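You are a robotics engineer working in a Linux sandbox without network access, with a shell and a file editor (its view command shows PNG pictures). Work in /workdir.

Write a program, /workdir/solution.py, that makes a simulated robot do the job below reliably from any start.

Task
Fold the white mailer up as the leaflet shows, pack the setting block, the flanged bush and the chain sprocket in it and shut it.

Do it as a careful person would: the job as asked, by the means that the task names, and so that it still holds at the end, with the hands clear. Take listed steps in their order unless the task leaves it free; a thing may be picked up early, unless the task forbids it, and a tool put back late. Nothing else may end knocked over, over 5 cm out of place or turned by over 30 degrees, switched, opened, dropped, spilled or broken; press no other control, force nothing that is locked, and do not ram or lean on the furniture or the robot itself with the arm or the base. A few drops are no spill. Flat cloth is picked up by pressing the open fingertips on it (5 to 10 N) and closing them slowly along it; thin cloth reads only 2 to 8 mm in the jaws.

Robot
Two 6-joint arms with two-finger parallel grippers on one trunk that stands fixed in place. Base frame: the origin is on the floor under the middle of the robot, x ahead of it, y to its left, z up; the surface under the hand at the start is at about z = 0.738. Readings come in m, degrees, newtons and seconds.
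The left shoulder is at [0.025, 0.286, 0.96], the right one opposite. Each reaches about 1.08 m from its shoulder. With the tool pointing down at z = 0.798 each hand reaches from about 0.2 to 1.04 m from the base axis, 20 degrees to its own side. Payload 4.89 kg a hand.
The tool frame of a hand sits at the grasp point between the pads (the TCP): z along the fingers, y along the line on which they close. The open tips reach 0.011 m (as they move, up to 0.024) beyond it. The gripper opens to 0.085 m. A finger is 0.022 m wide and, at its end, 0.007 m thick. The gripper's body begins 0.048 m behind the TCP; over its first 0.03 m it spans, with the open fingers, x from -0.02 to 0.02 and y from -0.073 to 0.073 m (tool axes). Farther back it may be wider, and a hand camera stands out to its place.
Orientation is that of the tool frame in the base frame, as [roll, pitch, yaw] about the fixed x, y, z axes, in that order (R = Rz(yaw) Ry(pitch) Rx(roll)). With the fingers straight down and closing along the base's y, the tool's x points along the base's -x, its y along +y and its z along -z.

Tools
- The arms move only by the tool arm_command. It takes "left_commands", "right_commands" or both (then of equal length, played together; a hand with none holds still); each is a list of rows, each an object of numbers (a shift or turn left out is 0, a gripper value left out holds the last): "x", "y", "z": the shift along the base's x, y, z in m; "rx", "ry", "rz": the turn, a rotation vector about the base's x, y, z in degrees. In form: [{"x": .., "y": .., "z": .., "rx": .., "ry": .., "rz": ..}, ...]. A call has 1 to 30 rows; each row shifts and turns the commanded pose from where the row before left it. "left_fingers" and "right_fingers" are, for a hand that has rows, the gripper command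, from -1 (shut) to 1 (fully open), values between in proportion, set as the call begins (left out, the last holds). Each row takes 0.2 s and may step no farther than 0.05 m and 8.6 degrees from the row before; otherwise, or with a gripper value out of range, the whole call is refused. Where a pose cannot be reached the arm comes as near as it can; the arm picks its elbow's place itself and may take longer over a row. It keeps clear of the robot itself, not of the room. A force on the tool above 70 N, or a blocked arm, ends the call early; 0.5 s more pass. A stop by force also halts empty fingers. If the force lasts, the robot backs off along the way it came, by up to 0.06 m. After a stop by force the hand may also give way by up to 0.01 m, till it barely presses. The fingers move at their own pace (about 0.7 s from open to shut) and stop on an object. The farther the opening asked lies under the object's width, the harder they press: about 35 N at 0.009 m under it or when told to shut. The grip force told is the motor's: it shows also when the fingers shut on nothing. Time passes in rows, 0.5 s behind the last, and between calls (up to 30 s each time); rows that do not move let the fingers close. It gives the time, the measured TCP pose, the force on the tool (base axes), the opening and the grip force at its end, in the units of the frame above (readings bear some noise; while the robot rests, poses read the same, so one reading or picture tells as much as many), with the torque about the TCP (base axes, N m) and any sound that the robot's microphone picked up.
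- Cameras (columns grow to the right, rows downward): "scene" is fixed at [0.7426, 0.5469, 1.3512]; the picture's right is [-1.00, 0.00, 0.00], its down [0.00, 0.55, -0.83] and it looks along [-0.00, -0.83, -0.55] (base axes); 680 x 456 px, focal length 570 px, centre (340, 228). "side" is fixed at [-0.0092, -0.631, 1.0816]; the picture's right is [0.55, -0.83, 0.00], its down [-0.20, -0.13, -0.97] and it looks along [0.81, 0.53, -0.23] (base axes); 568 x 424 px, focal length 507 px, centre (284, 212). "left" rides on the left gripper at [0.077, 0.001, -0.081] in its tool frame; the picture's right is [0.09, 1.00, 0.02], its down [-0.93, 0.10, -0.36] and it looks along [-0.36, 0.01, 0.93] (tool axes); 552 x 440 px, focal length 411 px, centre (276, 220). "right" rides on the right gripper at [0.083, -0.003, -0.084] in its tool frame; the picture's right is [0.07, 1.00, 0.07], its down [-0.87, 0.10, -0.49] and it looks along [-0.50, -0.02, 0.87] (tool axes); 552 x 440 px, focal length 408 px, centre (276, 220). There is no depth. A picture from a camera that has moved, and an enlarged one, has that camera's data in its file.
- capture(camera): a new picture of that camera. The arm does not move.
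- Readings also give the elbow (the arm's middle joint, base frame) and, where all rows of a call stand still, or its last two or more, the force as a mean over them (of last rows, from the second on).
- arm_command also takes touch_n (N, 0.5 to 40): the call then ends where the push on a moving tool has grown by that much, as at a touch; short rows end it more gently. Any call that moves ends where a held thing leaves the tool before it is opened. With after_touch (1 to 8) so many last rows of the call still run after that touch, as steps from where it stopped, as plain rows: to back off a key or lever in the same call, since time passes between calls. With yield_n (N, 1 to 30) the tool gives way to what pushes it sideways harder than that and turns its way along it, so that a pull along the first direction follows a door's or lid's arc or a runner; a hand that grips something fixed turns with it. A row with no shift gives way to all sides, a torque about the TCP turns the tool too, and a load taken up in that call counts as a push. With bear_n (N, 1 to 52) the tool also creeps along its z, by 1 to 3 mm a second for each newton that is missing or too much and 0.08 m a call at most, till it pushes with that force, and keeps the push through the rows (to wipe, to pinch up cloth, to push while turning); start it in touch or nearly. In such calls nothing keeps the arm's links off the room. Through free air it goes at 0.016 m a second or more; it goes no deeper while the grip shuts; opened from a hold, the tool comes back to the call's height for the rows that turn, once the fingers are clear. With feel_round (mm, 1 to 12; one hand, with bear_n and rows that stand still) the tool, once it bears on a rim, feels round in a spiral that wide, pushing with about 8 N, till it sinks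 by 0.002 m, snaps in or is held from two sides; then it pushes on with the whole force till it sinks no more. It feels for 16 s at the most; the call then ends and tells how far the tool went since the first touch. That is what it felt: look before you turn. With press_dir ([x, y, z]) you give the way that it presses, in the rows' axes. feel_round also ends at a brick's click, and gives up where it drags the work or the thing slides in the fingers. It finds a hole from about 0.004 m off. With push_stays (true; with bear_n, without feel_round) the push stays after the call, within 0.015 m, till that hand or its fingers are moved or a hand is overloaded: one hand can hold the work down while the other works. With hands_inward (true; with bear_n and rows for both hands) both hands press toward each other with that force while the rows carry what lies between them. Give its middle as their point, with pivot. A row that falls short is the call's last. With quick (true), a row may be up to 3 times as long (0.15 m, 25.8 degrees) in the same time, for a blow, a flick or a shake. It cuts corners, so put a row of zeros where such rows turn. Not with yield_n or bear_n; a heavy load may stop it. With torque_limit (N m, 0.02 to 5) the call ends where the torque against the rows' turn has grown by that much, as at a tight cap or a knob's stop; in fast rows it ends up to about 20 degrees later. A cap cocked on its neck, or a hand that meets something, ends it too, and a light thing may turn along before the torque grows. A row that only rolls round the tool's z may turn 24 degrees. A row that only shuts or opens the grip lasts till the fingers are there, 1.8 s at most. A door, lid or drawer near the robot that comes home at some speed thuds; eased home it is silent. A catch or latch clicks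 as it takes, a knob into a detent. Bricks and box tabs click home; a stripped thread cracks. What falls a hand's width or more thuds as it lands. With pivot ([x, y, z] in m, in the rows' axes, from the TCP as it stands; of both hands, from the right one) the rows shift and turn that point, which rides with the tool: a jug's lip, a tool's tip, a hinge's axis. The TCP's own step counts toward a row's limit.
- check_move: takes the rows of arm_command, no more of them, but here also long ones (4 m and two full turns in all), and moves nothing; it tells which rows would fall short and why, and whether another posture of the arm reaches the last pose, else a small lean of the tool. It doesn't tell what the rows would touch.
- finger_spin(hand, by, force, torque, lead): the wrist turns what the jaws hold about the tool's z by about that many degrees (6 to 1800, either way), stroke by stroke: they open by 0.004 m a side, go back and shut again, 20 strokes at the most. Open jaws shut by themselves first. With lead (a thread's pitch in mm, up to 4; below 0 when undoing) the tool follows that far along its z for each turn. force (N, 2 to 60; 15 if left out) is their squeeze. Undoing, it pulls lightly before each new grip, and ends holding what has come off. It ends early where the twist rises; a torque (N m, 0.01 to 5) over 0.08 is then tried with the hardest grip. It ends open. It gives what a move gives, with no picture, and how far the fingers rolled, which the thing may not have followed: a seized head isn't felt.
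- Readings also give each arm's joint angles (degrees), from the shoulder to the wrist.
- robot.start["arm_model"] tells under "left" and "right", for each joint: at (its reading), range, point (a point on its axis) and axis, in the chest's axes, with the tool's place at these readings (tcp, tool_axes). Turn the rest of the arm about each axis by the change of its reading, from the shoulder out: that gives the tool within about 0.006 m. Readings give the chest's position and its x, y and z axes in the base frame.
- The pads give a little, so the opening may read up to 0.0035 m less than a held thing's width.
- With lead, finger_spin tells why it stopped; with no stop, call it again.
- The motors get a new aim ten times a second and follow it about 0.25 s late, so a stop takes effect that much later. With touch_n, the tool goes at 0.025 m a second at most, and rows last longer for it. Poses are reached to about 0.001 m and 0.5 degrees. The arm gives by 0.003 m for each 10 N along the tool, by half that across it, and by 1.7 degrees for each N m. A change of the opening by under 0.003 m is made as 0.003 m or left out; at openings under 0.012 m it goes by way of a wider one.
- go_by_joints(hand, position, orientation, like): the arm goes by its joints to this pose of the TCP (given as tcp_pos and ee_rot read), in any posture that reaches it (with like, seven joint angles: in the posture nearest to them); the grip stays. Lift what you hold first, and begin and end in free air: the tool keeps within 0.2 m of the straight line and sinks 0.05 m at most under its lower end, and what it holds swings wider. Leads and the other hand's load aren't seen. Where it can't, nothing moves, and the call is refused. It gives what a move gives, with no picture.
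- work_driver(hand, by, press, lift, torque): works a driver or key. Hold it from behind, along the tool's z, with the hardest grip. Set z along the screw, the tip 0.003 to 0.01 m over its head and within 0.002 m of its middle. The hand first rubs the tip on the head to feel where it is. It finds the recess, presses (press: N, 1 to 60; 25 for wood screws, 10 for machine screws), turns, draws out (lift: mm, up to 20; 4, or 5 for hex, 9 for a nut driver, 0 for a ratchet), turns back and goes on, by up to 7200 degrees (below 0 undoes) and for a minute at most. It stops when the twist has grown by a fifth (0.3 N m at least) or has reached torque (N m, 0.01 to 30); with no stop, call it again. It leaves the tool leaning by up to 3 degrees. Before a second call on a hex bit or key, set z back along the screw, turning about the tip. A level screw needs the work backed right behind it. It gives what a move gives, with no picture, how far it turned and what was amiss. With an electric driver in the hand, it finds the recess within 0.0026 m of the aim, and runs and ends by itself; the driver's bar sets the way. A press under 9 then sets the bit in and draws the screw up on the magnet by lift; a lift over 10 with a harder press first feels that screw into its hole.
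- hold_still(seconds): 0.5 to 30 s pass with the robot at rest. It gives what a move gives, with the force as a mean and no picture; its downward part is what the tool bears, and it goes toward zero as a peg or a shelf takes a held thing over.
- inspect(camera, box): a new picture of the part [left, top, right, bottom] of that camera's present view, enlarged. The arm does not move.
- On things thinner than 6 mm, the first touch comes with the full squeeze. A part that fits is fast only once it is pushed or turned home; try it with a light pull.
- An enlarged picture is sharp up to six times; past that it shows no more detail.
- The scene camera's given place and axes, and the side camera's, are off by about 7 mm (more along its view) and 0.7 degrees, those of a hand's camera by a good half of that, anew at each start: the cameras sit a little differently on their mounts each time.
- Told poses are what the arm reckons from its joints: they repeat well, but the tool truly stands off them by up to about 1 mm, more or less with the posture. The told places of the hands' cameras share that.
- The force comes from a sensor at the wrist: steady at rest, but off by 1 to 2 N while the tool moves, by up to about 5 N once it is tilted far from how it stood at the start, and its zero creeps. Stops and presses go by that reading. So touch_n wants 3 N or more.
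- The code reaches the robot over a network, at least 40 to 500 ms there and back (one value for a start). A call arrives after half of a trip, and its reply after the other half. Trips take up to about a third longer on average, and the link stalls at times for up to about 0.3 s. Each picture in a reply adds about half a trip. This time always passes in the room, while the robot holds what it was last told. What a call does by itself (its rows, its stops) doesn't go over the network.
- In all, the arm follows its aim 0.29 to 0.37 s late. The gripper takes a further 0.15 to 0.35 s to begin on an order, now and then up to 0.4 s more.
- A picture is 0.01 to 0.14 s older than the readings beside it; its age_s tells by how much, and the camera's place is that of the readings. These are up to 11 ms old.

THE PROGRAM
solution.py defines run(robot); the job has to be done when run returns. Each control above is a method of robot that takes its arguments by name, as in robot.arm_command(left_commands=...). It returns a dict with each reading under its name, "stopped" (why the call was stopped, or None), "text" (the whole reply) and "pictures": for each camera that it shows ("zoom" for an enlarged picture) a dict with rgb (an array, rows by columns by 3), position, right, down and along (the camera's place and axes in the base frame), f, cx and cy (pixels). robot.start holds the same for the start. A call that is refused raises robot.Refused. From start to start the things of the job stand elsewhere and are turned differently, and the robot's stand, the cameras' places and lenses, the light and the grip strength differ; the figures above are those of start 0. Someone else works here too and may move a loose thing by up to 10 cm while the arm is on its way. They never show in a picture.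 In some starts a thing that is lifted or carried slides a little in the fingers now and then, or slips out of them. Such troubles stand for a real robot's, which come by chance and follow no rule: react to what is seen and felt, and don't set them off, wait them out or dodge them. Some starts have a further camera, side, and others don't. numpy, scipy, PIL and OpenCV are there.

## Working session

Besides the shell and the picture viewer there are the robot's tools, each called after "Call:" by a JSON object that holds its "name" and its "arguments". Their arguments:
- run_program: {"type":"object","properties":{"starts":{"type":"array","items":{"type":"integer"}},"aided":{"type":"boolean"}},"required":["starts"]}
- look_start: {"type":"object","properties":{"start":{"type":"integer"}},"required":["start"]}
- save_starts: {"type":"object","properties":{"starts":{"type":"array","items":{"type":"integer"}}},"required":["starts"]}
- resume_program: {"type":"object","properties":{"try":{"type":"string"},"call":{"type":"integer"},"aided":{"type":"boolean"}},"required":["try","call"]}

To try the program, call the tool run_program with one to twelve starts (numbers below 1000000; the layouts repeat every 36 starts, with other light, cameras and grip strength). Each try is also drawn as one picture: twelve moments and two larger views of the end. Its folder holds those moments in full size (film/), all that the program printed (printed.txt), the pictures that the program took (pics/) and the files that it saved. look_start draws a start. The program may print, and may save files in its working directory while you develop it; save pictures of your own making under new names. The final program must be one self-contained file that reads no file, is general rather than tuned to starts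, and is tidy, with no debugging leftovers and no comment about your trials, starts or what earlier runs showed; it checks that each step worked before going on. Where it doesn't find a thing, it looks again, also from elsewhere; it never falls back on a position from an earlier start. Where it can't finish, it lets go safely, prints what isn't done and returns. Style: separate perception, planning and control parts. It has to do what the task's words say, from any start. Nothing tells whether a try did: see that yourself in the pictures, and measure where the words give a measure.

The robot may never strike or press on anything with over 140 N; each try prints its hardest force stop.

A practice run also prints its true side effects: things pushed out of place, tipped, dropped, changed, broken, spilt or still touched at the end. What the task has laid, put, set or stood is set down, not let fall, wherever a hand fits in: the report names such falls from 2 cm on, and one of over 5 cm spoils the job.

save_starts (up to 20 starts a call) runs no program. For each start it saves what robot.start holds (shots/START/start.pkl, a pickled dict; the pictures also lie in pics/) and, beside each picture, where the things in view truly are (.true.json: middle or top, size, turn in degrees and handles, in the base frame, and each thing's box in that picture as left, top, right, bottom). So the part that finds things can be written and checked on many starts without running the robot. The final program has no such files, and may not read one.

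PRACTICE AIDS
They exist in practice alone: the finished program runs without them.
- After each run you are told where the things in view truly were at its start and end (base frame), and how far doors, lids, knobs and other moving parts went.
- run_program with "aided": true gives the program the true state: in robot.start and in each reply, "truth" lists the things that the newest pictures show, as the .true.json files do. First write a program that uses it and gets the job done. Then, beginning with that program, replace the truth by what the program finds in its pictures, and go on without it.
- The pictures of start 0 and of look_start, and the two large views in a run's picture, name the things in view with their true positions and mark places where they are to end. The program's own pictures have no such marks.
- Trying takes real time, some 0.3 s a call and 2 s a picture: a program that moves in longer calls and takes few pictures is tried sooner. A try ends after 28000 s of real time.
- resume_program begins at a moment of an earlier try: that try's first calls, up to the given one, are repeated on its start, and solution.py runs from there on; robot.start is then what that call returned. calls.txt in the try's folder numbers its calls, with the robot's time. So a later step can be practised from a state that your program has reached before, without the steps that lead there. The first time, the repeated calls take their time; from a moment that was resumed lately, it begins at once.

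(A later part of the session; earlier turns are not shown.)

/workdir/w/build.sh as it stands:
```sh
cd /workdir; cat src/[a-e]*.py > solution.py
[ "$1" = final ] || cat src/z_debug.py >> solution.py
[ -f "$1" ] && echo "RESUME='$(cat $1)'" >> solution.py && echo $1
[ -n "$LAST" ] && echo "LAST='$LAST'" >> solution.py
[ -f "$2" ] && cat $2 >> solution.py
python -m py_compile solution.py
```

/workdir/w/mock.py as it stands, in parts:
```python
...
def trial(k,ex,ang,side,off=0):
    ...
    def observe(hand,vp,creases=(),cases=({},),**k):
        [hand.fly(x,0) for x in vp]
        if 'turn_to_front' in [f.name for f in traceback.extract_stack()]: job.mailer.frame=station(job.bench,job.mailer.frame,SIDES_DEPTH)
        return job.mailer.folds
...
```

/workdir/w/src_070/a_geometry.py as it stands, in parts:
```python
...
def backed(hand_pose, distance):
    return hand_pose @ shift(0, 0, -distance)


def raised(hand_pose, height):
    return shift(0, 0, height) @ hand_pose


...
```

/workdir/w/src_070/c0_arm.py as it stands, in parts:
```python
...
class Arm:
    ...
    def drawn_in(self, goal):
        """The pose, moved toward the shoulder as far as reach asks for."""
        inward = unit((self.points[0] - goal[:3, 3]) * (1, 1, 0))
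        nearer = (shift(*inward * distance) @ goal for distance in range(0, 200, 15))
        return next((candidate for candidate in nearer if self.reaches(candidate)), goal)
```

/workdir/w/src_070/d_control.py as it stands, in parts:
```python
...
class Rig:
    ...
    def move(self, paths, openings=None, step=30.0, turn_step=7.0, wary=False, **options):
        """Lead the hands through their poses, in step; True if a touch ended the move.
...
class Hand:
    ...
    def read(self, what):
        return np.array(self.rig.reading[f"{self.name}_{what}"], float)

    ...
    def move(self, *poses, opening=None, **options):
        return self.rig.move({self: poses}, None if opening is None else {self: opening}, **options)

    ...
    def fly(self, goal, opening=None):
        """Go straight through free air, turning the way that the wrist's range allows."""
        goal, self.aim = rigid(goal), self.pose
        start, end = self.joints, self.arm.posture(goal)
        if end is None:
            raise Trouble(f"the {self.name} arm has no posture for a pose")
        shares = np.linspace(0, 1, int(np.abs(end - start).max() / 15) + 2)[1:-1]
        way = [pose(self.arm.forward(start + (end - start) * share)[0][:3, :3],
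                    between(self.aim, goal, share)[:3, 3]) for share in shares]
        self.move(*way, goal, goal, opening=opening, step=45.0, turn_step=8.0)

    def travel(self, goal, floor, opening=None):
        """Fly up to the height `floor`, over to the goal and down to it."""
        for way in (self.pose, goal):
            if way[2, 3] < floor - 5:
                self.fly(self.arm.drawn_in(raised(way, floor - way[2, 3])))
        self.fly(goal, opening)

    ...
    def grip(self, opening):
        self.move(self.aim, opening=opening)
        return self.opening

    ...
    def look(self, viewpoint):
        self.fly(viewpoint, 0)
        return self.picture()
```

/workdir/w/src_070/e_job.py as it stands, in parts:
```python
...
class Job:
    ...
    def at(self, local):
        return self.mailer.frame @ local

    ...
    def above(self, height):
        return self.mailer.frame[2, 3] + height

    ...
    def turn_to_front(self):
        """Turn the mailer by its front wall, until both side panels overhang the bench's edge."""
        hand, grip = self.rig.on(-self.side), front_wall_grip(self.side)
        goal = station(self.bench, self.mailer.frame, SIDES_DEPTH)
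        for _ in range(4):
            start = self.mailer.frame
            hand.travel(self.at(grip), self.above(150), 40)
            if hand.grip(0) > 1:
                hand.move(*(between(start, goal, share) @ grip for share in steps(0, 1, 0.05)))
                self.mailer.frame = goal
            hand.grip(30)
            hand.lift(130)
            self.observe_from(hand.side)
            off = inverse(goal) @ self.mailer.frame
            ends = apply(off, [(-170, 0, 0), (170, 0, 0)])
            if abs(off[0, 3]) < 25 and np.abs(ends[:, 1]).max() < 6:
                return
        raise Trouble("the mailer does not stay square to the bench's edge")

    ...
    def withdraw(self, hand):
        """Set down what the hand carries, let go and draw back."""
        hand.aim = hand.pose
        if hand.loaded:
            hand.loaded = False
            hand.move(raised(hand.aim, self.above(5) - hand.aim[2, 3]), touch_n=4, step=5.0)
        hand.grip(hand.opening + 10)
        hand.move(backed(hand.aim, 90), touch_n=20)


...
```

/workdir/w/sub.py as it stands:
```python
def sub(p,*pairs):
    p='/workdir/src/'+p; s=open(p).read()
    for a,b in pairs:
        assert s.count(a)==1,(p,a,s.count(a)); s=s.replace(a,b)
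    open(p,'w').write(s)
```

```bash
cd /workdir; cat src/a_geometry.py src/b1_shapes.py
```

```text
"""Fold the white mailer, pack the three parts in it and shut it.

Lengths are in millimetres and angles in degrees. A pose is a 4x4 matrix. A hand's pose has
the tool's axes and its origin between the tips of the shut fingers.

The mailer's frame lies on the bench under the middle of its base: x to its right, y from the
front wall toward the lid. The bench's frame lies on its front edge: x along it, y inward.
"""
import contextlib
import itertools

import cv2
import numpy as np
from scipy.spatial.transform import Rotation

# ======================================================================================
# Geometry
# ======================================================================================

X, Y, Z = np.eye(3)
TIP = 24.0  # shut fingertips beyond the TCP


class Trouble(Exception):
    """A step did not work."""


class Slipped(Trouble):
    """A held part left the fingers."""


def unit(vectors):
    vectors = np.asarray(vectors, float)
    return vectors / (np.linalg.norm(vectors, axis=-1, keepdims=True) + 1e-12)


def cos_sin(angle):
    return np.cos(np.radians(angle)), np.sin(np.radians(angle))


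def wrap(angle, period=360.0):
    return (angle + period / 2) % period - period / 2


def pose(axes, origin):
    matrix = np.eye(4)
    matrix[:3, :3], matrix[:3, 3] = axes, origin
    return matrix


def shift(x, y, z):
    return pose(np.eye(3), (x, y, z))


def rotation(vector):
    return cv2.Rodrigues(np.radians(np.asarray(vector, float)))[0]


def turn(axis, angle, through=(0, 0, 0)):
    axes = rotation(unit(axis) * angle)
    return pose(axes, np.asarray(through) - axes @ through)


def level(x, y, z, yaw):
    return pose(rotation(Z * yaw), (x, y, z))


def yaw_of(frame):
    return np.degrees(np.arctan2(frame[1, 0], frame[0, 0]))


def apply(frame, points):
    return np.asarray(points, float) @ frame[:3, :3].T + frame[:3, 3]


def inverse(frame):
    return np.linalg.inv(frame)


def rigid(frame):
    return pose(frame[:3, :3] / np.linalg.norm(frame[:3, 0]), frame[:3, 3])


def difference(start, end):
    """The shift and the rotation vector that lead from one pose to another."""
    turned = Rotation.from_matrix(rigid(end)[:3, :3] @ rigid(start)[:3, :3].T)
    return end[:3, 3] - start[:3, 3], turned.as_rotvec(degrees=True)


def between(start, end, share):
    moved, turned = difference(start, end)
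    return pose(rotation(turned * share) @ start[:3, :3], start[:3, 3] + moved * share)


def steps(first, last, step):
    return np.linspace(first, last, int(np.ceil(abs(last - first) / step)) + 1)


def at_height(points, z):
    points = np.asarray(points, float)
    return np.concatenate([points, np.full(points.shape[:-1] + (1,), float(z))], -1)


def tool(point, along, camera_side, contact=(0, 0, 0)):
    """The hand's pose that points `along` and puts its own point `contact` on `point`."""
    z = unit(along)
    x = unit(camera_side - z * (z @ camera_side))
    axes = np.stack([x, np.cross(z, x), z], 1)
    return pose(axes, np.asarray(point, float) - axes @ contact)


def backed(hand_pose, distance):
    return hand_pose @ shift(0, 0, -distance)


def raised(hand_pose, height):
    return shift(0, 0, height) @ hand_pose


def tip_level(opening):
    """The z of the fingertips in the hand's frame: the linkage draws them back as it opens."""
    return np.sqrt(57.0 ** 2 - (opening / 2 - 6) ** 2) - 56.7


# ======================================================================================
# Shapes of the mailer and of the hands
# ======================================================================================

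CARD = 3.0
WALL_Y, EAR_X, SIDE_X, WING_X = 51.5, 80.0, 83.0, 72.0  # creases
LID_Z, LID_LENGTH = 51.0, 99.5


def mirrored(half):
    """The whole outline, from its right half."""
    return half + [(-x, y) for x, y in reversed(half) if x]


class Panel:
    """A piece of the flat blank between creases, hinged to its parent."""

    def __init__(self, parent, hinge, axis, outline):
        self.parent, self.hinge, self.axis = parent, np.array([*hinge, CARD / 2]), axis
        self.outline = np.array(outline, float)
        if cv2.contourArea(self.outline.astype("f4"), True) < 0:
            self.outline = self.outline[::-1]
        points, outward = [], []
        for a, b in zip(self.outline, np.roll(self.outline, -1, 0)):
            count = max(1, round(np.linalg.norm(b - a) / 4))
            points += [a + (b - a) * (k + 0.5) / count for k in range(count)]
            outward += [unit([b[1] - a[1], a[0] - b[0]])] * count
        self.rim, self.outward = np.array(points), np.array(outward)


def cut_panels():
    panels = {
        "base": Panel(None, (0, 0), X, mirrored([(83, -51.5), (83, 51.5)])),
        "front": Panel("base", (0, -WALL_Y), -X, mirrored(
            [(0, -89.5), (5.5, -91), (9.5, -95), (11, -100.5), (80.5, -100.5), (80.5, -51.5)])),
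        "back": Panel("base", (0, WALL_Y), X, mirrored([(80.5, 51.5), (80.5, 101)])),
        "lid": Panel("back", (0, 101), X, mirrored([(73, 101), (73, 200.5)])),
        "flap": Panel("lid", (0, 200.5), X, mirrored(
            [(67.5, 200.5), (67.5, 221), (66, 229), (61, 236.5), (54, 241.3), (46, 243)])),
    }
    ear = [(80.5, 54.8), (123.5, 54.8), (127.5, 58.8), (127.5, 82.3), (102.5, 96.5), (80.5, 98.5)]
    wing = [(73, 103.3), (78.5, 104.3), (85, 107.8), (92, 114), (99, 122.5), (105.5, 133),
            (112, 145.3), (112, 179.5), (73, 193.3)]
    for side in (-1, 1):
        for name, parent, hinge, outline in (
                ("front ear", "front", EAR_X, [(x, -y) for x, y in ear]),
                ("back ear", "back", EAR_X, ear),
                ("wing", "lid", WING_X, wing),
                ("outer", "base", SIDE_X, [(83, -53), (133, -53), (133, 53), (83, 53)]),
                ("top", ("outer", side), 133, [(133, -49), (139, -49), (139, 49), (133, 49)]),
                ("inner", ("top", side), 139, [(139, -49), (186.3, -46), (186.3, -10), (189.3, -8),
                                               (189.3, 8), (186.3, 10), (186.3, 46), (139, 49)])):
            panels[name, side] = Panel(parent, (side * hinge, 0), -side * Y,
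                                       np.array(outline) * (side, 1))
    return panels


def within(outline, points):
    """How deep each point lies inside an outline; negative outside."""
    contour = np.asarray(outline, "f4")
    return np.array([cv2.pointPolygonTest(contour, (float(p[0]), float(p[1])), True)
                     for p in points])


PANELS = cut_panels()
CUT_EDGES = {name: np.max([within(other.outline, panel.rim + 0.8 * panel.outward)
                           for other in PANELS.values()], 0) < 0 for name, panel in PANELS.items()}
BLANK = np.array(mirrored(
    [(0, -89.5), (11, -100.5), (80.5, -100.5), (102.5, -96.5), (127.5, -82.3), (127.5, -53),
     (186.3, -46), (189.3, 0), (186.3, 46), (127.5, 53), (127.5, 82.3), (102.5, 96.5), (73, 102),
     (92, 114), (112, 145.3), (112, 179.5), (73, 193.3), (67.5, 221), (61, 236.5), (46, 243)]))


def panel_frames(frame, folds):
    """Each panel's pose, for the mailer's frame and the angles of its creases."""
    frames = {None: frame}
    for name, panel in PANELS.items():
        frames[name] = frames[panel.parent]
        if folds.get(name):
            frames[name] = frames[name] @ turn(panel.axis, folds[name], panel.hinge)
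    return frames


def corners(xs, ys, zs):
    return np.array(list(itertools.product(xs, ys, zs)), float)


def finger_bodies(opening):
    """Convex pieces that hold the fingers, as points in the hand's frame."""
    face, tip = opening / 2, tip_level(opening)
    pad = corners((-11, 11), (face, face + 9), (tip, tip - 38))
    joint = corners((-14, 14), (face, face + 31), (tip - 44, tip - 58))
    link = np.vstack([joint, corners((-20, 20), (0, 70), (-88, -100))])
    pieces = [pad, np.vstack([pad * (1, 1, 0) + (0, 0, tip - 22), joint]), link]
    return [piece * (1, side, 1) for side in (-1, 1) for piece in pieces]


WRIST_BODIES = [corners((-38, 38), (-38, 38), (-75, -310)),
                corners((-55, 100), (-22, 22), (-104, -145))]
```

```bash
cd /workdir; cat > w/e1.py <<'E'
exec(open('w/sub.py').read())
sub('d_control.py',
('''        self.move(*way, goal, goal, opening=opening, step=45.0, turn_step=8.0)
''','''        self.move(*way, goal, goal, opening=opening, step=45.0, turn_step=8.0)
        if opening is not None and abs(self.opening - opening) > 4:
            self.grip(opening)
'''),
('''        """Fly up to the height `floor`, over to the goal and down to it."""
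        for way in (self.pose, goal):
            if way[2, 3] < floor - 5:
                self.fly(self.arm.drawn_in(raised(way, floor - way[2, 3])))
''','''        """Fly up to the height `floor`, over to the goal and, with the fingers set, down to it."""
        for way, fingers in ((self.pose, None), (goal, opening)):
            if way[2, 3] < floor - 5:
                self.fly(self.arm.drawn_in(raised(way, floor - way[2, 3])), fingers)
'''),
("        self.fly(viewpoint, 0)\n","        self.fly(self.arm.drawn_in(viewpoint), 0)\n"))
sub('e_job.py',
("hand.travel(self.at(grip), self.above(150), 40)","hand.travel(self.at(grip), self.above(150), 56)"),
("hand.move(backed(hand.aim, 90), touch_n=20)","hand.move(hand.arm.drawn_in(backed(hand.aim, 90)), touch_n=20)"))
E
python w/e1.py; sed -i 's/\[hand.fly(x,0) for x in vp\]/[hand.look(x) for x in vp]/' w/mock.py; time python w/t8.py
```

```text
0 580 15 -1 0
0 630 -1 1 0
0 580 1 -1 0
0 630 1 -1 0
0 580 -1 1 0
0 630 15 -1 0
0 580 -15 1 0
0 630 -15 1 0
real	0m9.913s
user	0m18.619s
sys	0m0.243s
```

```bash
cd /workdir; sh w/build.sh -
```

```text
(no output)
```

Call:
{"name": "run_program", "arguments": {"starts": [414,420,436,437,439,440,442,443,445,446,448,449]}}

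```text
start 414: the program ran to its end; ended at 1225 s after 502 calls; force stops 0; side effects: none; picture: runs/072_start414/film.png
truly, at the start (base frame, m): white mailer middle [0.77, 0.145, 0.739], turned -96.0 degrees; setting block middle [0.827, -0.098, 0.748], turned 167.0 degrees; white mailer inside top [0.774, 0.145, 0.741], turned -96.0 degrees; flanged bush middle [0.781, 0.546, 0.747], turned -180.0 degrees; chain sprocket middle [0.827, 0.479, 0.747], turned -47.0 degrees; white mailer left front ear middle [0.707, 0.255, 0.739], turned to -0.0 degrees (shut 90.0, open 0.0); white mailer left inner wall middle [0.787, 0.307, 0.739], turned to 0.0 degrees (shut 90.0, open 0.0); white mailer right front ear middle [0.685, 0.052, 0.739], turned to -0.0 degrees (shut 90.0, open 0.0); white mailer left wall top middle [0.785, 0.28, 0.739], turned to -0.0 degrees (shut 90.0, open 0.0); white mailer front wall middle [0.695, 0.153, 0.739], turned to 0.0 degrees (shut 90.0, open 0.0); white mailer left outer wall middle [0.782, 0.253, 0.739], turned to -0.0 degrees (shut 90.0, open 0.0); white mailer right inner wall middle [0.753, -0.017, 0.739], turned to 0.0 degrees (shut 90.0, open 0.0); white mailer right wall top middle [0.756, 0.01, 0.739], turned to -0.0 degrees (shut 90.0, open 0.0); white mailer right outer wall middle [0.759, 0.038, 0.739], turned to -0.0 degrees (shut 90.0, open 0.0); white mailer right back ear middle [0.833, 0.036, 0.739], turned to 0.0 degrees (shut 90.0, open 0.0); white mailer left back ear middle [0.855, 0.239, 0.739], turned to 0.0 degrees (shut 90.0, open 0.0)
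truly, at the end (base frame, m): white mailer middle [0.712, 0.021, 0.739], turned -75.0 degrees; setting block middle [0.693, 0.002, 0.751], turned 105.0 degrees; white mailer inside top [0.716, 0.022, 0.741], turned -75.0 degrees; flanged bush middle [0.744, -0.001, 0.75], turned -174.0 degrees; chain sprocket middle [0.724, 0.059, 0.75], turned -38.0 degrees
truly, parts that move: white mailer left front ear turns from 90 (shut) to 0 (open) degrees: -0 at the start, -2.6 to 165.5 on the way, 89.4 at the end; white mailer left inner wall turns from 90 (shut) to 0 (open) degrees: 0 at the start, 0 to 109.5 on the way, 86 at the end; white mailer right front ear turns from 90 (shut) to 0 (open) degrees: -0 at the start, -5.4 to 172 on the way, 89.4 at the end; white mailer left wall top turns from 90 (shut) to 0 (open) degrees: -0 at the start, -0.1 to 97.6 on the way, 93.2 at the end; white mailer front wall turns from 90 (shut) to 0 (open) degrees: 0 at the start, 0 to 137.5 on the way, 89.3 at the end; white mailer left outer wall turns from 90 (shut) to 0 (open) degrees: -0 at the start, -1.9 to 90.4 on the way, 89.4 at the end; white mailer right inner wall turns from 90 (shut) to 0 (open) degrees: 0 at the start, 0 to 110.6 on the way, 85.1 at the end; white mailer right wall top turns from 90 (shut) to 0 (open) degrees: -0 at the start, -0 to 99.1 on the way, 94 at the end
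The mailer is folded, packed and shut.

start 420: the program ran to its end; ended at 1199 s after 522 calls; force stops 0; side effects: none; picture: runs/072_start420/film.png
truly, at the start (base frame, m): white mailer middle [0.781, -0.071, 0.735], turned -106.0 degrees; setting block middle [0.828, 0.196, 0.743], turned -38.0 degrees; white mailer inside top [0.785, -0.072, 0.736], turned -106.0 degrees; flanged bush middle [0.849, 0.366, 0.743], turned -1.0 degrees; chain sprocket middle [0.942, -0.344, 0.743], turned -55.0 degrees; white mailer right front ear middle [0.681, -0.148, 0.735], turned to -0.0 degrees (shut 90.0, open 0.0); white mailer left front ear middle [0.738, 0.048, 0.735], turned to -0.0 degrees (shut 90.0, open 0.0); white mailer right inner wall middle [0.736, -0.227, 0.735], turned to 0.0 degrees (shut 90.0, open 0.0); white mailer right wall top middle [0.743, -0.202, 0.735], turned to -0.0 degrees (shut 90.0, open 0.0); white mailer right outer wall middle [0.751, -0.175, 0.735], turned to -0.0 degrees (shut 90.0, open 0.0); white mailer left inner wall middle [0.827, 0.085, 0.735], turned to 0.0 degrees (shut 90.0, open 0.0); white mailer front wall middle [0.708, -0.05, 0.735], turned to 0.0 degrees (shut 90.0, open 0.0); white mailer left wall top middle [0.819, 0.059, 0.735], turned to -0.0 degrees (shut 90.0, open 0.0); white mailer left outer wall middle [0.811, 0.033, 0.735], turned to -0.0 degrees (shut 90.0, open 0.0)
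truly, at the end (base frame, m): white mailer middle [0.707, 0.013, 0.735], turned -83.0 degrees; setting block middle [0.686, -0.002, 0.746], turned -83.0 degrees; white mailer inside top [0.711, 0.013, 0.736], turned -83.0 degrees; flanged bush middle [0.735, -0.015, 0.746], turned 10.0 degrees; chain sprocket middle [0.725, 0.049, 0.746], turned -53.0 degrees
truly, parts that move: white mailer right front ear turns from 90 (shut) to 0 (open) degrees: -0 at the start, -5.1 to 172 on the way, 89.4 at the end; white mailer left front ear turns from 90 (shut) to 0 (open) degrees: -0 at the start, -2.8 to 172 on the way, 89.4 at the end; white mailer right inner wall turns from 90 (shut) to 0 (open) degrees: 0 at the start, 0 to 109.9 on the way, 85 at the end; white mailer right wall top turns from 90 (shut) to 0 (open) degrees: -0 at the start, -0.1 to 99.3 on the way, 94.1 at the end; white mailer right outer wall turns from 90 (shut) to 0 (open) degrees: -0 at the start, -0.5 to 90.4 on the way, 89.4 at the end; white mailer left inner wall turns from 90 (shut) to 0 (open) degrees: 0 at the start, 0 to 109.8 on the way, 86.4 at the end; white mailer front wall turns from 90 (shut) to 0 (open) degrees: 0 at the start, 0 to 137.4 on the way, 89.3 at the end; white mailer left wall top turns from 90 (shut) to 0 (open) degrees: -0 at the start, -0 to 98.2 on the way, 92.8 at the end
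The mailer is folded, packed and shut.

start 436: the program ran to its end; ended at 1246 s after 595 calls; force stops 0; side effects: none; picture: runs/072_start436/film.png
truly, at the start (base frame, m): white mailer middle [0.869, 0.131, 0.732], turned 92.0 degrees; setting block middle [0.689, -0.247, 0.739], turned 27.0 degrees; white mailer inside top [0.865, 0.13, 0.733], turned 92.0 degrees; flanged bush middle [0.681, 0.271, 0.74], turned 168.0 degrees; chain sprocket middle [0.773, 0.338, 0.74], turned -91.0 degrees; white mailer right lid wing middle [0.713, 0.213, 0.732], turned to 0.0 degrees (shut 90.0, open 0.0); white mailer tuck flap middle [0.648, 0.121, 0.732], turned to -0.0 degrees (shut 90.0, open 0.0); white mailer right back ear middle [0.79, 0.229, 0.732], turned to 0.0 degrees (shut 90.0, open 0.0); white mailer left lid wing middle [0.721, 0.035, 0.732], turned to 0.0 degrees (shut 90.0, open 0.0); white mailer lid middle [0.718, 0.124, 0.732], turned to -0.0 degrees (shut 90.0, open 0.0); white mailer right inner wall middle [0.861, 0.293, 0.732], turned to 0.0 degrees (shut 90.0, open 0.0); white mailer right wall top middle [0.863, 0.266, 0.732], turned to -0.0 degrees (shut 90.0, open 0.0); white mailer right outer wall middle [0.864, 0.238, 0.732], turned to -0.0 degrees (shut 90.0, open 0.0); white mailer back wall middle [0.792, 0.127, 0.732], turned to -0.0 degrees (shut 90.0, open 0.0); white mailer left back ear middle [0.798, 0.025, 0.732], turned to 0.0 degrees (shut 90.0, open 0.0)
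truly, at the end (base frame, m): white mailer middle [0.71, 0.008, 0.732], turned -88.0 degrees; setting block middle [0.691, -0.005, 0.742], turned 92.0 degrees; white mailer inside top [0.714, 0.008, 0.733], turned -88.0 degrees; flanged bush middle [0.736, -0.022, 0.743], turned 166.0 degrees; chain sprocket middle [0.732, 0.041, 0.743], turned -85.0 degrees
truly, parts that move: white mailer right lid wing turns from 90 (shut) to 0 (open) degrees: 0 at the start, 0 to 153 on the way, 91.6 at the end; white mailer tuck flap turns from 90 (shut) to 0 (open) degrees: -0 at the start, -0 to 97.6 on the way, 87.9 at the end; white mailer right back ear turns from 90 (shut) to 0 (open) degrees: 0 at the start, -1.2 to 172 on the way, 89.4 at the end; white mailer left lid wing turns from 90 (shut) to 0 (open) degrees: 0 at the start, -3.9 to 147.8 on the way, 88.7 at the end; white mailer lid turns from 90 (shut) to 0 (open) degrees: -0 at the start, -1.3 to 91.5 on the way, 91.5 at the end; white mailer right inner wall turns from 90 (shut) to 0 (open) degrees: 0 at the start, 0 to 110.2 on the way, 85.4 at the end; white mailer right wall top turns from 90 (shut) to 0 (open) degrees: -0 at the start, -0 to 99.4 on the way, 93.7 at the end; white mailer right outer wall turns from 90 (shut) to 0 (open) degrees: -0 at the start, -0.6 to 90.5 on the way, 89.4 at the end
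The mailer is folded, packed and shut.

start 437: the program ran to its end; ended at 1295 s after 582 calls; force stops 0; side effects: none; picture: runs/072_start437/film.png
truly, at the start (base frame, m): white mailer middle [0.807, -0.12, 0.733], turned 81.0 degrees; setting block middle [1.015, 0.195, 0.742], turned 89.0 degrees; white mailer inside top [0.803, -0.12, 0.735], turned 81.0 degrees; flanged bush middle [0.84, 0.233, 0.741], turned -176.0 degrees; chain sprocket middle [0.782, -0.335, 0.741], turned 130.0 degrees; white mailer left back ear middle [0.717, -0.21, 0.733], turned to 0.0 degrees (shut 90.0, open 0.0); white mailer left lid wing middle [0.643, -0.186, 0.733], turned to 0.0 degrees (shut 90.0, open 0.0); white mailer left inner wall middle [0.782, -0.281, 0.733], turned to -0.0 degrees (shut 90.0, open 0.0); white mailer left wall top middle [0.786, -0.255, 0.733], turned to -0.0 degrees (shut 90.0, open 0.0); white mailer left outer wall middle [0.79, -0.227, 0.733], turned to -0.0 degrees (shut 90.0, open 0.0); white mailer back wall middle [0.732, -0.109, 0.733], turned to -0.0 degrees (shut 90.0, open 0.0); white mailer lid middle [0.658, -0.097, 0.733], turned to -0.0 degrees (shut 90.0, open 0.0); white mailer left front ear middle [0.865, -0.233, 0.733], turned to -0.0 degrees (shut 90.0, open 0.0); white mailer tuck flap middle [0.588, -0.086, 0.733], turned to -0.0 degrees (shut 90.0, open 0.0); white mailer front wall middle [0.882, -0.132, 0.733], turned to 0.0 degrees (shut 90.0, open 0.0); white mailer right lid wing middle [0.671, -0.009, 0.733], turned to 0.0 degrees (shut 90.0, open 0.0)
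truly, at the end (base frame, m): white mailer middle [0.708, -0.021, 0.733], turned -104.0 degrees; setting block middle [0.682, -0.029, 0.744], turned 76.0 degrees; white mailer inside top [0.712, -0.022, 0.735], turned -104.0 degrees; flanged bush middle [0.723, -0.056, 0.744], turned -174.0 degrees; chain sprocket middle [0.737, 0.006, 0.744], turned 114.0 degrees
truly, parts that move: white mailer left back ear turns from 90 (shut) to 0 (open) degrees: 0 at the start, -1.4 to 172 on the way, 89.4 at the end; white mailer left lid wing turns from 90 (shut) to 0 (open) degrees: 0 at the start, -0.1 to 151.8 on the way, 90.8 at the end; white mailer left inner wall turns from 90 (shut) to 0 (open) degrees: -0 at the start, -0 to 109.7 on the way, 84.9 at the end; white mailer left wall top turns from 90 (shut) to 0 (open) degrees: -0 at the start, -0 to 99.4 on the way, 94.2 at the end; white mailer left outer wall turns from 90 (shut) to 0 (open) degrees: -0 at the start, -0.6 to 90.5 on the way, 89.4 at the end; white mailer back wall turns from 90 (shut) to 0 (open) degrees: -0 at the start, -0 to 136.4 on the way, 91.2 at the end; white mailer lid turns from 90 (shut) to 0 (open) degrees: -0 at the start, -0.5 to 91.5 on the way, 91.5 at the end; white mailer left front ear turns from 90 (shut) to 0 (open) degrees: -0 at the start, -5.2 to 166.2 on the way, 89.4 at the end
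The mailer is folded, packed and shut.

start 439: the program ran to its end; ended at 1402 s after 530 calls; force stops 0; side effects: none; picture: runs/072_start439/film.png
truly, at the start (base frame, m): white mailer middle [0.738, 0.024, 0.747], turned -106.0 degrees; setting block middle [0.929, 0.189, 0.756], turned -30.0 degrees; white mailer inside top [0.741, 0.022, 0.748], turned -106.0 degrees; flanged bush middle [0.969, -0.182, 0.756], turned 167.0 degrees; chain sprocket middle [0.688, 0.291, 0.755], turned -122.0 degrees; white mailer right inner wall middle [0.693, -0.133, 0.747], turned to 0.0 degrees (shut 90.0, open 0.0); white mailer right wall top middle [0.7, -0.107, 0.747], turned to -0.0 degrees (shut 90.0, open 0.0); white mailer right front ear middle [0.638, -0.054, 0.747], turned to -0.0 degrees (shut 90.0, open 0.0); white mailer right outer wall middle [0.708, -0.08, 0.747], turned to -0.0 degrees (shut 90.0, open 0.0); white mailer left front ear middle [0.694, 0.142, 0.747], turned to -0.0 degrees (shut 90.0, open 0.0); white mailer right back ear middle [0.781, -0.095, 0.747], turned to 0.0 degrees (shut 90.0, open 0.0); white mailer left inner wall middle [0.782, 0.18, 0.747], turned to 0.0 degrees (shut 90.0, open 0.0); white mailer left wall top middle [0.775, 0.154, 0.747], turned to -0.0 degrees (shut 90.0, open 0.0); white mailer left outer wall middle [0.767, 0.127, 0.747], turned to -0.0 degrees (shut 90.0, open 0.0); white mailer front wall middle [0.665, 0.044, 0.747], turned to 0.0 degrees (shut 90.0, open 0.0); white mailer right lid wing middle [0.859, -0.104, 0.747], turned to 0.0 degrees (shut 90.0, open 0.0)
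truly, at the end (base frame, m): white mailer middle [0.686, 0.007, 0.747], turned -84.0 degrees; setting block middle [0.665, -0.008, 0.759], turned -83.0 degrees; white mailer inside top [0.69, 0.008, 0.748], turned -84.0 degrees; flanged bush middle [0.713, -0.019, 0.759], turned 162.0 degrees; chain sprocket middle [0.704, 0.043, 0.757], turned -111.0 degrees
truly, parts that move: white mailer right inner wall turns from 90 (shut) to 0 (open) degrees: 0 at the start, 0 to 109.1 on the way, 85.1 at the end; white mailer right wall top turns from 90 (shut) to 0 (open) degrees: -0 at the start, -0 to 99.4 on the way, 94.1 at the end; white mailer right front ear turns from 90 (shut) to 0 (open) degrees: -0 at the start, -4 to 165.9 on the way, 89.4 at the end; white mailer right outer wall turns from 90 (shut) to 0 (open) degrees: -0 at the start, -0.5 to 90.4 on the way, 89.4 at the end; white mailer left front ear turns from 90 (shut) to 0 (open) degrees: -0 at the start, -2.7 to 172 on the way, 89.4 at the end; white mailer right back ear turns from 90 (shut) to 0 (open) degrees: 0 at the start, -1.3 to 171.7 on the way, 89.4 at the end; white mailer left inner wall turns from 90 (shut) to 0 (open) degrees: 0 at the start, 0 to 109.4 on the way, 86.3 at the end; white mailer left wall top turns from 90 (shut) to 0 (open) degrees: -0 at the start, -0 to 97.8 on the way, 92.9 at the end
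The mailer is folded, packed and shut.

start 440: the program ran to its end; ended at 1094 s after 503 calls; force stops 0; side effects: none; picture: runs/072_start440/film.png
truly, at the start (base frame, m): white mailer middle [0.726, 0.141, 0.733], turned -48.0 degrees; setting block middle [0.707, 0.44, 0.741], turned -119.0 degrees; white mailer inside top [0.729, 0.143, 0.735], turned -48.0 degrees; flanged bush middle [0.905, -0.056, 0.741], turned -56.0 degrees; chain sprocket middle [0.793, 0.459, 0.742], turned 135.0 degrees; white mailer right front ear middle [0.74, 0.015, 0.733], turned to -0.0 degrees (shut 90.0, open 0.0); white mailer front wall middle [0.67, 0.09, 0.733], turned to 0.0 degrees (shut 90.0, open 0.0); white mailer right outer wall middle [0.799, 0.061, 0.733], turned to -0.0 degrees (shut 90.0, open 0.0); white mailer right wall top middle [0.818, 0.04, 0.733], turned to -0.0 degrees (shut 90.0, open 0.0); white mailer right inner wall middle [0.836, 0.02, 0.733], turned to 0.0 degrees (shut 90.0, open 0.0); white mailer left front ear middle [0.602, 0.166, 0.733], turned to -0.0 degrees (shut 90.0, open 0.0); white mailer right back ear middle [0.85, 0.115, 0.733], turned to 0.0 degrees (shut 90.0, open 0.0); white mailer left inner wall middle [0.617, 0.261, 0.733], turned to 0.0 degrees (shut 90.0, open 0.0); white mailer left outer wall middle [0.654, 0.22, 0.733], turned to -0.0 degrees (shut 90.0, open 0.0); white mailer back wall middle [0.783, 0.192, 0.733], turned to -0.0 degrees (shut 90.0, open 0.0); white mailer left wall top middle [0.635, 0.241, 0.733], turned to -0.0 degrees (shut 90.0, open 0.0)
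truly, at the end (base frame, m): white mailer middle [0.68, 0.015, 0.733], turned -81.0 degrees; setting block middle [0.661, -0.002, 0.744], turned -81.0 degrees; white mailer inside top [0.684, 0.016, 0.735], turned -81.0 degrees; flanged bush middle [0.71, -0.011, 0.744], turned -67.0 degrees; chain sprocket middle [0.698, 0.051, 0.744], turned 141.0 degrees
truly, parts that move: white mailer right front ear turns from 90 (shut) to 0 (open) degrees: -0 at the start, -6.4 to 172 on the way, 89.4 at the end; white mailer front wall turns from 90 (shut) to 0 (open) degrees: 0 at the start, 0 to 137.8 on the way, 89.3 at the end; white mailer right outer wall turns from 90 (shut) to 0 (open) degrees: -0 at the start, -0.7 to 90.5 on the way, 89.4 at the end; white mailer right wall top turns from 90 (shut) to 0 (open) degrees: -0 at the start, -0 to 99.3 on the way, 93.5 at the end; white mailer right inner wall turns from 90 (shut) to 0 (open) degrees: 0 at the start, -0.2 to 110.2 on the way, 85.6 at the end; white mailer left front ear turns from 90 (shut) to 0 (open) degrees: -0 at the start, -3 to 172 on the way, 89.4 at the end; white mailer right back ear turns from 90 (shut) to 0 (open) degrees: 0 at the start, -1.3 to 172 on the way, 89.4 at the end; white mailer left inner wall turns from 90 (shut) to 0 (open) degrees: 0 at the start, 0 to 109.6 on the way, 86 at the end
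The mailer is folded, packed and shut.

start 442: the program ran to its end; ended at 1106 s after 497 calls; force stops 0; side effects: none; picture: runs/072_start442/film.png
truly, at the start (base frame, m): white mailer middle [0.761, -0.049, 0.748], turned -49.0 degrees; setting block middle [0.884, 0.178, 0.756], turned 96.0 degrees; white mailer inside top [0.764, -0.046, 0.749], turned -49.0 degrees; flanged bush middle [0.877, -0.248, 0.757], turned -151.0 degrees; chain sprocket middle [0.748, 0.36, 0.756], turned 61.0 degrees; white mailer right front ear middle [0.772, -0.175, 0.748], turned to -0.0 degrees (shut 90.0, open 0.0); white mailer front wall middle [0.704, -0.099, 0.748], turned to 0.0 degrees (shut 90.0, open 0.0); white mailer left inner wall middle [0.654, 0.074, 0.748], turned to 0.0 degrees (shut 90.0, open 0.0); white mailer right outer wall middle [0.832, -0.13, 0.748], turned to -0.0 degrees (shut 90.0, open 0.0); white mailer right wall top middle [0.851, -0.151, 0.748], turned to -0.0 degrees (shut 90.0, open 0.0); white mailer right inner wall middle [0.869, -0.171, 0.748], turned to 0.0 degrees (shut 90.0, open 0.0); white mailer left wall top middle [0.671, 0.053, 0.748], turned to -0.0 degrees (shut 90.0, open 0.0); white mailer left front ear middle [0.638, -0.021, 0.748], turned to -0.0 degrees (shut 90.0, open 0.0); white mailer left outer wall middle [0.69, 0.032, 0.748], turned to -0.0 degrees (shut 90.0, open 0.0); white mailer left back ear middle [0.75, 0.077, 0.748], turned to 0.0 degrees (shut 90.0, open 0.0); white mailer left lid wing middle [0.816, 0.119, 0.748], turned to 0.0 degrees (shut 90.0, open 0.0)
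truly, at the end (base frame, m): white mailer middle [0.668, 0.017, 0.748], turned -80.0 degrees; setting block middle [0.647, 0.0, 0.759], turned 100.0 degrees; white mailer inside top [0.671, 0.018, 0.749], turned -80.0 degrees; flanged bush middle [0.695, -0.008, 0.759], turned -153.0 degrees; chain sprocket middle [0.683, 0.052, 0.759], turned 75.0 degrees
truly, parts that move: white mailer right front ear turns from 90 (shut) to 0 (open) degrees: -0 at the start, -4.5 to 166.4 on the way, 89.4 at the end; white mailer front wall turns from 90 (shut) to 0 (open) degrees: 0 at the start, 0 to 137.2 on the way, 89.3 at the end; white mailer left inner wall turns from 90 (shut) to 0 (open) degrees: 0 at the start, 0 to 109.7 on the way, 88.7 at the end; white mailer right outer wall turns from 90 (shut) to 0 (open) degrees: -0 at the start, -0.5 to 90.5 on the way, 89.4 at the end; white mailer right wall top turns from 90 (shut) to 0 (open) degrees: -0 at the start, -0 to 99.4 on the way, 94.1 at the end; white mailer right inner wall turns from 90 (shut) to 0 (open) degrees: 0 at the start, 0 to 109.7 on the way, 85.1 at the end; white mailer left wall top turns from 90 (shut) to 0 (open) degrees: -0 at the start, -0 to 95 on the way, 90.4 at the end; white mailer left front ear turns from 90 (shut) to 0 (open) degrees: -0 at the start, -2.7 to 165.1 on the way, 89.4 at the end
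The mailer is folded, packed and shut.

start 443: the program ran to its end; ended at 1150 s after 526 calls; force stops 0; side effects: none; picture: runs/072_start443/film.png
truly, at the start (base frame, m): white mailer middle [0.74, 0.026, 0.741], turned 172.0 degrees; setting block middle [0.651, 0.231, 0.749], turned 38.0 degrees; white mailer inside top [0.74, 0.022, 0.742], turned 172.0 degrees; flanged bush middle [0.833, 0.32, 0.75], turned 167.0 degrees; chain sprocket middle [1.027, -0.237, 0.749], turned -92.0 degrees; white mailer right front ear middle [0.649, 0.113, 0.741], turned to -0.0 degrees (shut 90.0, open 0.0); white mailer right lid wing middle [0.631, -0.112, 0.741], turned to 0.0 degrees (shut 90.0, open 0.0); white mailer tuck flap middle [0.71, -0.193, 0.741], turned to -0.0 degrees (shut 90.0, open 0.0); white mailer right back ear middle [0.629, -0.034, 0.741], turned to 0.0 degrees (shut 90.0, open 0.0); white mailer right inner wall middle [0.579, 0.048, 0.741], turned to -0.0 degrees (shut 90.0, open 0.0); white mailer lid middle [0.72, -0.124, 0.741], turned to -0.0 degrees (shut 90.0, open 0.0); white mailer right wall top middle [0.606, 0.044, 0.741], turned to -0.0 degrees (shut 90.0, open 0.0); white mailer right outer wall middle [0.633, 0.04, 0.741], turned to -0.0 degrees (shut 90.0, open 0.0); white mailer front wall middle [0.75, 0.101, 0.741], turned to 0.0 degrees (shut 90.0, open 0.0); white mailer back wall middle [0.73, -0.05, 0.741], turned to -0.0 degrees (shut 90.0, open 0.0); white mailer left lid wing middle [0.808, -0.137, 0.741], turned to 0.0 degrees (shut 90.0, open 0.0)
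truly, at the end (base frame, m): white mailer middle [0.678, 0.013, 0.741], turned -80.0 degrees; setting block middle [0.659, -0.004, 0.751], turned 100.0 degrees; white mailer inside top [0.682, 0.014, 0.742], turned -80.0 degrees; flanged bush middle [0.705, -0.013, 0.753], turned -176.0 degrees; chain sprocket middle [0.695, 0.049, 0.751], turned -93.0 degrees
truly, parts that move: white mailer right front ear turns from 90 (shut) to 0 (open) degrees: -0 at the start, -4.8 to 164.4 on the way, 89.4 at the end; white mailer right lid wing turns from 90 (shut) to 0 (open) degrees: 0 at the start, 0 to 151.9 on the way, 90.8 at the end; white mailer tuck flap turns from 90 (shut) to 0 (open) degrees: -0 at the start, -0 to 97.6 on the way, 87.9 at the end; white mailer right back ear turns from 90 (shut) to 0 (open) degrees: 0 at the start, -1.4 to 164.3 on the way, 89.4 at the end; white mailer right inner wall turns from 90 (shut) to 0 (open) degrees: -0 at the start, -0 to 109.1 on the way, 85 at the end; white mailer lid turns from 90 (shut) to 0 (open) degrees: -0 at the start, -0.8 to 91.5 on the way, 91.5 at the end; white mailer right wall top turns from 90 (shut) to 0 (open) degrees: -0 at the start, -0 to 99.6 on the way, 94.1 at the end; white mailer right outer wall turns from 90 (shut) to 0 (open) degrees: -0 at the start, -0.5 to 90.5 on the way, 89.4 at the end
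The mailer is folded, packed and shut.

start 445: the program ran to its end; ended at 1070 s after 481 calls; force stops 0; side effects: none; picture: runs/072_start445/film.png
truly, at the start (base frame, m): white mailer middle [0.792, 0.178, 0.742], turned -95.0 degrees; setting block middle [0.895, 0.413, 0.751], turned 4.0 degrees; white mailer inside top [0.796, 0.177, 0.744], turned -95.0 degrees; flanged bush middle [0.71, 0.4, 0.75], turned 99.0 degrees; chain sprocket middle [0.975, -0.293, 0.75], turned 103.0 degrees; white mailer left front ear middle [0.727, 0.286, 0.742], turned to -0.0 degrees (shut 90.0, open 0.0); white mailer right front ear middle [0.708, 0.083, 0.742], turned to -0.0 degrees (shut 90.0, open 0.0); white mailer right inner wall middle [0.777, 0.016, 0.742], turned to 0.0 degrees (shut 90.0, open 0.0); white mailer front wall middle [0.717, 0.185, 0.742], turned to 0.0 degrees (shut 90.0, open 0.0); white mailer right wall top middle [0.779, 0.042, 0.742], turned to -0.0 degrees (shut 90.0, open 0.0); white mailer right outer wall middle [0.782, 0.07, 0.742], turned to -0.0 degrees (shut 90.0, open 0.0); white mailer left wall top middle [0.805, 0.313, 0.742], turned to -0.0 degrees (shut 90.0, open 0.0); white mailer left inner wall middle [0.807, 0.34, 0.742], turned to 0.0 degrees (shut 90.0, open 0.0); white mailer left outer wall middle [0.802, 0.285, 0.742], turned to -0.0 degrees (shut 90.0, open 0.0); white mailer right back ear middle [0.857, 0.069, 0.742], turned to 0.0 degrees (shut 90.0, open 0.0); white mailer left back ear middle [0.876, 0.272, 0.742], turned to 0.0 degrees (shut 90.0, open 0.0)
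truly, at the end (base frame, m): white mailer middle [0.709, 0.01, 0.742], turned -87.0 degrees; setting block middle [0.689, -0.003, 0.754], turned 92.0 degrees; white mailer inside top [0.713, 0.01, 0.744], turned -87.0 degrees; flanged bush middle [0.736, -0.019, 0.753], turned 103.0 degrees; chain sprocket middle [0.734, 0.046, 0.753], turned 96.0 degrees; white mailer tuck flap middle [0.66, 0.008, 0.784], turned to 97.6 degrees (shut 90.0, open 0.0); white mailer lid middle [0.709, 0.01, 0.798], turned to 80.4 degrees (shut 90.0, open 0.0)
truly, parts that move: white mailer left front ear turns from 90 (shut) to 0 (open) degrees: -0 at the start, -3.1 to 166.8 on the way, 89.4 at the end; white mailer right front ear turns from 90 (shut) to 0 (open) degrees: -0 at the start, -6.1 to 172 on the way, 89.4 at the end; white mailer right inner wall turns from 90 (shut) to 0 (open) degrees: 0 at the start, 0 to 109.3 on the way, 85 at the end; white mailer front wall turns from 90 (shut) to 0 (open) degrees: 0 at the start, -0.1 to 137.8 on the way, 89.3 at the end; white mailer right wall top turns from 90 (shut) to 0 (open) degrees: -0 at the start, -0 to 99.3 on the way, 94.1 at the end; white mailer right outer wall turns from 90 (shut) to 0 (open) degrees: -0 at the start, -0.6 to 90.4 on the way, 89.4 at the end; white mailer left wall top turns from 90 (shut) to 0 (open) degrees: -0 at the start, -0 to 98.7 on the way, 93.2 at the end; white mailer left inner wall turns from 90 (shut) to 0 (open) degrees: 0 at the start, 0 to 109.3 on the way, 86 at the end
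at call 477 ['shut', 'observe_lid', 'observe']
Stopped: the mailer is not seen as it should be. Not done: shut the lid.

start 446: the program ran to its end; ended at 1107 s after 500 calls; force stops 0; side effects: none; picture: runs/072_start446/film.png
truly, at the start (base frame, m): white mailer middle [0.803, -0.184, 0.742], turned 14.0 degrees; setting block middle [0.92, 0.071, 0.751], turned -37.0 degrees; white mailer inside top [0.802, -0.18, 0.744], turned 14.0 degrees; flanged bush middle [0.847, -0.301, 0.751], turned -150.0 degrees; chain sprocket middle [0.862, 0.209, 0.751], turned -18.0 degrees; white mailer left inner wall middle [0.645, -0.223, 0.742], turned to 0.0 degrees (shut 90.0, open 0.0); white mailer left wall top middle [0.671, -0.217, 0.742], turned to -0.0 degrees (shut 90.0, open 0.0); white mailer left front ear middle [0.722, -0.281, 0.742], turned to -0.0 degrees (shut 90.0, open 0.0); white mailer left outer wall middle [0.699, -0.21, 0.742], turned to -0.0 degrees (shut 90.0, open 0.0); white mailer left back ear middle [0.686, -0.136, 0.742], turned to 0.0 degrees (shut 90.0, open 0.0); white mailer left lid wing middle [0.68, -0.058, 0.742], turned to 0.0 degrees (shut 90.0, open 0.0); white mailer tuck flap middle [0.75, 0.031, 0.742], turned to -0.0 degrees (shut 90.0, open 0.0); white mailer front wall middle [0.822, -0.257, 0.742], turned to 0.0 degrees (shut 90.0, open 0.0); white mailer lid middle [0.767, -0.038, 0.742], turned to -0.0 degrees (shut 90.0, open 0.0); white mailer back wall middle [0.785, -0.11, 0.742], turned to -0.0 degrees (shut 90.0, open 0.0)
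truly, at the end (base frame, m): white mailer middle [0.666, 0.007, 0.742], turned -86.0 degrees; setting block middle [0.645, -0.008, 0.754], turned -86.0 degrees; white mailer inside top [0.67, 0.008, 0.744], turned -86.0 degrees; flanged bush middle [0.692, -0.02, 0.754], turned -152.0 degrees; chain sprocket middle [0.685, 0.04, 0.754], turned 1.0 degrees
truly, parts that move: white mailer left inner wall turns from 90 (shut) to 0 (open) degrees: 0 at the start, 0 to 109.6 on the way, 86.2 at the end; white mailer left wall top turns from 90 (shut) to 0 (open) degrees: -0 at the start, -0 to 96.2 on the way, 92.9 at the end; white mailer left front ear turns from 90 (shut) to 0 (open) degrees: -0 at the start, -2.8 to 165.9 on the way, 89.4 at the end; white mailer left outer wall turns from 90 (shut) to 0 (open) degrees: -0 at the start, -1.9 to 90.4 on the way, 89.4 at the end; white mailer left back ear turns from 90 (shut) to 0 (open) degrees: 0 at the start, -4.7 to 165 on the way, 89.4 at the end; white mailer left lid wing turns from 90 (shut) to 0 (open) degrees: 0 at the start, -3.7 to 154.1 on the way, 92.3 at the end; white mailer tuck flap turns from 90 (shut) to 0 (open) degrees: -0 at the start, -0 to 97.2 on the way, 87.9 at the end; white mailer front wall turns from 90 (shut) to 0 (open) degrees: 0 at the start, 0 to 137.3 on the way, 89.3 at the end
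The mailer is folded, packed and shut.

start 448: the program ran to its end; ended at 1127 s after 543 calls; force stops 0; side effects: none; picture: runs/072_start448/film.png
truly, at the start (base frame, m): white mailer middle [0.748, 0.048, 0.748], turned -71.0 degrees; setting block middle [1.016, 0.165, 0.755], turned 60.0 degrees; white mailer inside top [0.752, 0.049, 0.749], turned -71.0 degrees; flanged bush middle [0.695, -0.262, 0.756], turned -23.0 degrees; chain sprocket middle [0.78, 0.263, 0.756], turned -174.0 degrees; white mailer right front ear middle [0.71, -0.073, 0.748], turned to -0.0 degrees (shut 90.0, open 0.0); white mailer right inner wall middle [0.8, -0.107, 0.748], turned to 0.0 degrees (shut 90.0, open 0.0); white mailer right wall top middle [0.792, -0.081, 0.748], turned to -0.0 degrees (shut 90.0, open 0.0); white mailer left inner wall middle [0.697, 0.202, 0.748], turned to 0.0 degrees (shut 90.0, open 0.0); white mailer left front ear middle [0.645, 0.121, 0.748], turned to -0.0 degrees (shut 90.0, open 0.0); white mailer right outer wall middle [0.783, -0.055, 0.748], turned to -0.0 degrees (shut 90.0, open 0.0); white mailer left wall top middle [0.705, 0.176, 0.748], turned to -0.0 degrees (shut 90.0, open 0.0); white mailer left outer wall middle [0.714, 0.15, 0.748], turned to -0.0 degrees (shut 90.0, open 0.0); white mailer front wall middle [0.677, 0.023, 0.748], turned to 0.0 degrees (shut 90.0, open 0.0); white mailer left back ear middle [0.787, 0.168, 0.748], turned to 0.0 degrees (shut 90.0, open 0.0); white mailer right back ear middle [0.852, -0.026, 0.748], turned to 0.0 degrees (shut 90.0, open 0.0)
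truly, at the end (base frame, m): white mailer middle [0.691, -0.014, 0.747], turned -99.0 degrees; setting block middle [0.668, -0.024, 0.758], turned 80.0 degrees; white mailer inside top [0.695, -0.015, 0.749], turned -99.0 degrees; flanged bush middle [0.711, -0.048, 0.759], turned -41.0 degrees; chain sprocket middle [0.717, 0.015, 0.759], turned -178.0 degrees
truly, parts that move: white mailer right front ear turns from 90 (shut) to 0 (open) degrees: -0 at the start, -2.7 to 165.5 on the way, 89.4 at the end; white mailer right inner wall turns from 90 (shut) to 0 (open) degrees: 0 at the start, 0 to 109.4 on the way, 86.1 at the end; white mailer right wall top turns from 90 (shut) to 0 (open) degrees: -0 at the start, -0 to 98.6 on the way, 93 at the end; white mailer left inner wall turns from 90 (shut) to 0 (open) degrees: 0 at the start, 0 to 109.9 on the way, 85.1 at the end; white mailer left front ear turns from 90 (shut) to 0 (open) degrees: -0 at the start, -5.2 to 166.1 on the way, 89.4 at the end; white mailer right outer wall turns from 90 (shut) to 0 (open) degrees: -0 at the start, -1.6 to 90.4 on the way, 89.4 at the end; white mailer left wall top turns from 90 (shut) to 0 (open) degrees: -0 at the start, -0.1 to 99.4 on the way, 94.1 at the end; white mailer left outer wall turns from 90 (shut) to 0 (open) degrees: -0 at the start, -0.6 to 90.5 on the way, 89.4 at the end
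The mailer is folded, packed and shut.

start 449: the program ran to its end; ended at 1211 s after 516 calls; force stops 0; side effects: none; picture: runs/072_start449/film.png
truly, at the start (base frame, m): white mailer middle [0.802, -0.019, 0.739], turned 33.0 degrees; setting block middle [0.924, 0.349, 0.748], turned -42.0 degrees; white mailer inside top [0.8, -0.016, 0.741], turned 33.0 degrees; flanged bush middle [0.833, -0.35, 0.748], turned -1.0 degrees; chain sprocket middle [0.825, 0.211, 0.747], turned 158.0 degrees; white mailer tuck flap middle [0.682, 0.167, 0.739], turned to -0.0 degrees (shut 90.0, open 0.0); white mailer right lid wing middle [0.795, 0.157, 0.739], turned to 0.0 degrees (shut 90.0, open 0.0); white mailer lid middle [0.72, 0.107, 0.739], turned to -0.0 degrees (shut 90.0, open 0.0); white mailer left inner wall middle [0.666, -0.108, 0.739], turned to 0.0 degrees (shut 90.0, open 0.0); white mailer left front ear middle [0.757, -0.137, 0.739], turned to -0.0 degrees (shut 90.0, open 0.0); white mailer left wall top middle [0.688, -0.093, 0.739], turned to -0.0 degrees (shut 90.0, open 0.0); white mailer left outer wall middle [0.712, -0.078, 0.739], turned to -0.0 degrees (shut 90.0, open 0.0); white mailer left lid wing middle [0.645, 0.059, 0.739], turned to 0.0 degrees (shut 90.0, open 0.0); white mailer back wall middle [0.761, 0.045, 0.739], turned to -0.0 degrees (shut 90.0, open 0.0); white mailer right back ear middle [0.847, 0.099, 0.739], turned to 0.0 degrees (shut 90.0, open 0.0); white mailer left back ear middle [0.676, -0.012, 0.739], turned to 0.0 degrees (shut 90.0, open 0.0)
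truly, at the end (base frame, m): white mailer middle [0.659, 0.0, 0.739], turned -91.0 degrees; setting block middle [0.637, -0.013, 0.75], turned -92.0 degrees; white mailer inside top [0.663, -0.001, 0.741], turned -91.0 degrees; flanged bush middle [0.682, -0.03, 0.751], turned -8.0 degrees; chain sprocket middle [0.683, 0.032, 0.75], turned 169.0 degrees
truly, parts that move: white mailer tuck flap turns from 90 (shut) to 0 (open) degrees: -0 at the start, -0 to 97.4 on the way, 87.9 at the end; white mailer right lid wing turns from 90 (shut) to 0 (open) degrees: 0 at the start, -3.5 to 154.8 on the way, 92.7 at the end; white mailer lid turns from 90 (shut) to 0 (open) degrees: -0 at the start, -0.4 to 91.5 on the way, 91.5 at the end; white mailer left inner wall turns from 90 (shut) to 0 (open) degrees: 0 at the start, 0 to 109.5 on the way, 85 at the end; white mailer left front ear turns from 90 (shut) to 0 (open) degrees: -0 at the start, -6 to 166.7 on the way, 89.4 at the end; white mailer left wall top turns from 90 (shut) to 0 (open) degrees: -0 at the start, -0 to 99.5 on the way, 94.2 at the end; white mailer left outer wall turns from 90 (shut) to 0 (open) degrees: -0 at the start, -0.6 to 90.5 on the way, 89.4 at the end; white mailer left lid wing turns from 90 (shut) to 0 (open) degrees: 0 at the start, 0 to 153.5 on the way, 92 at the end
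The mailer is folded, packed and shut.
```

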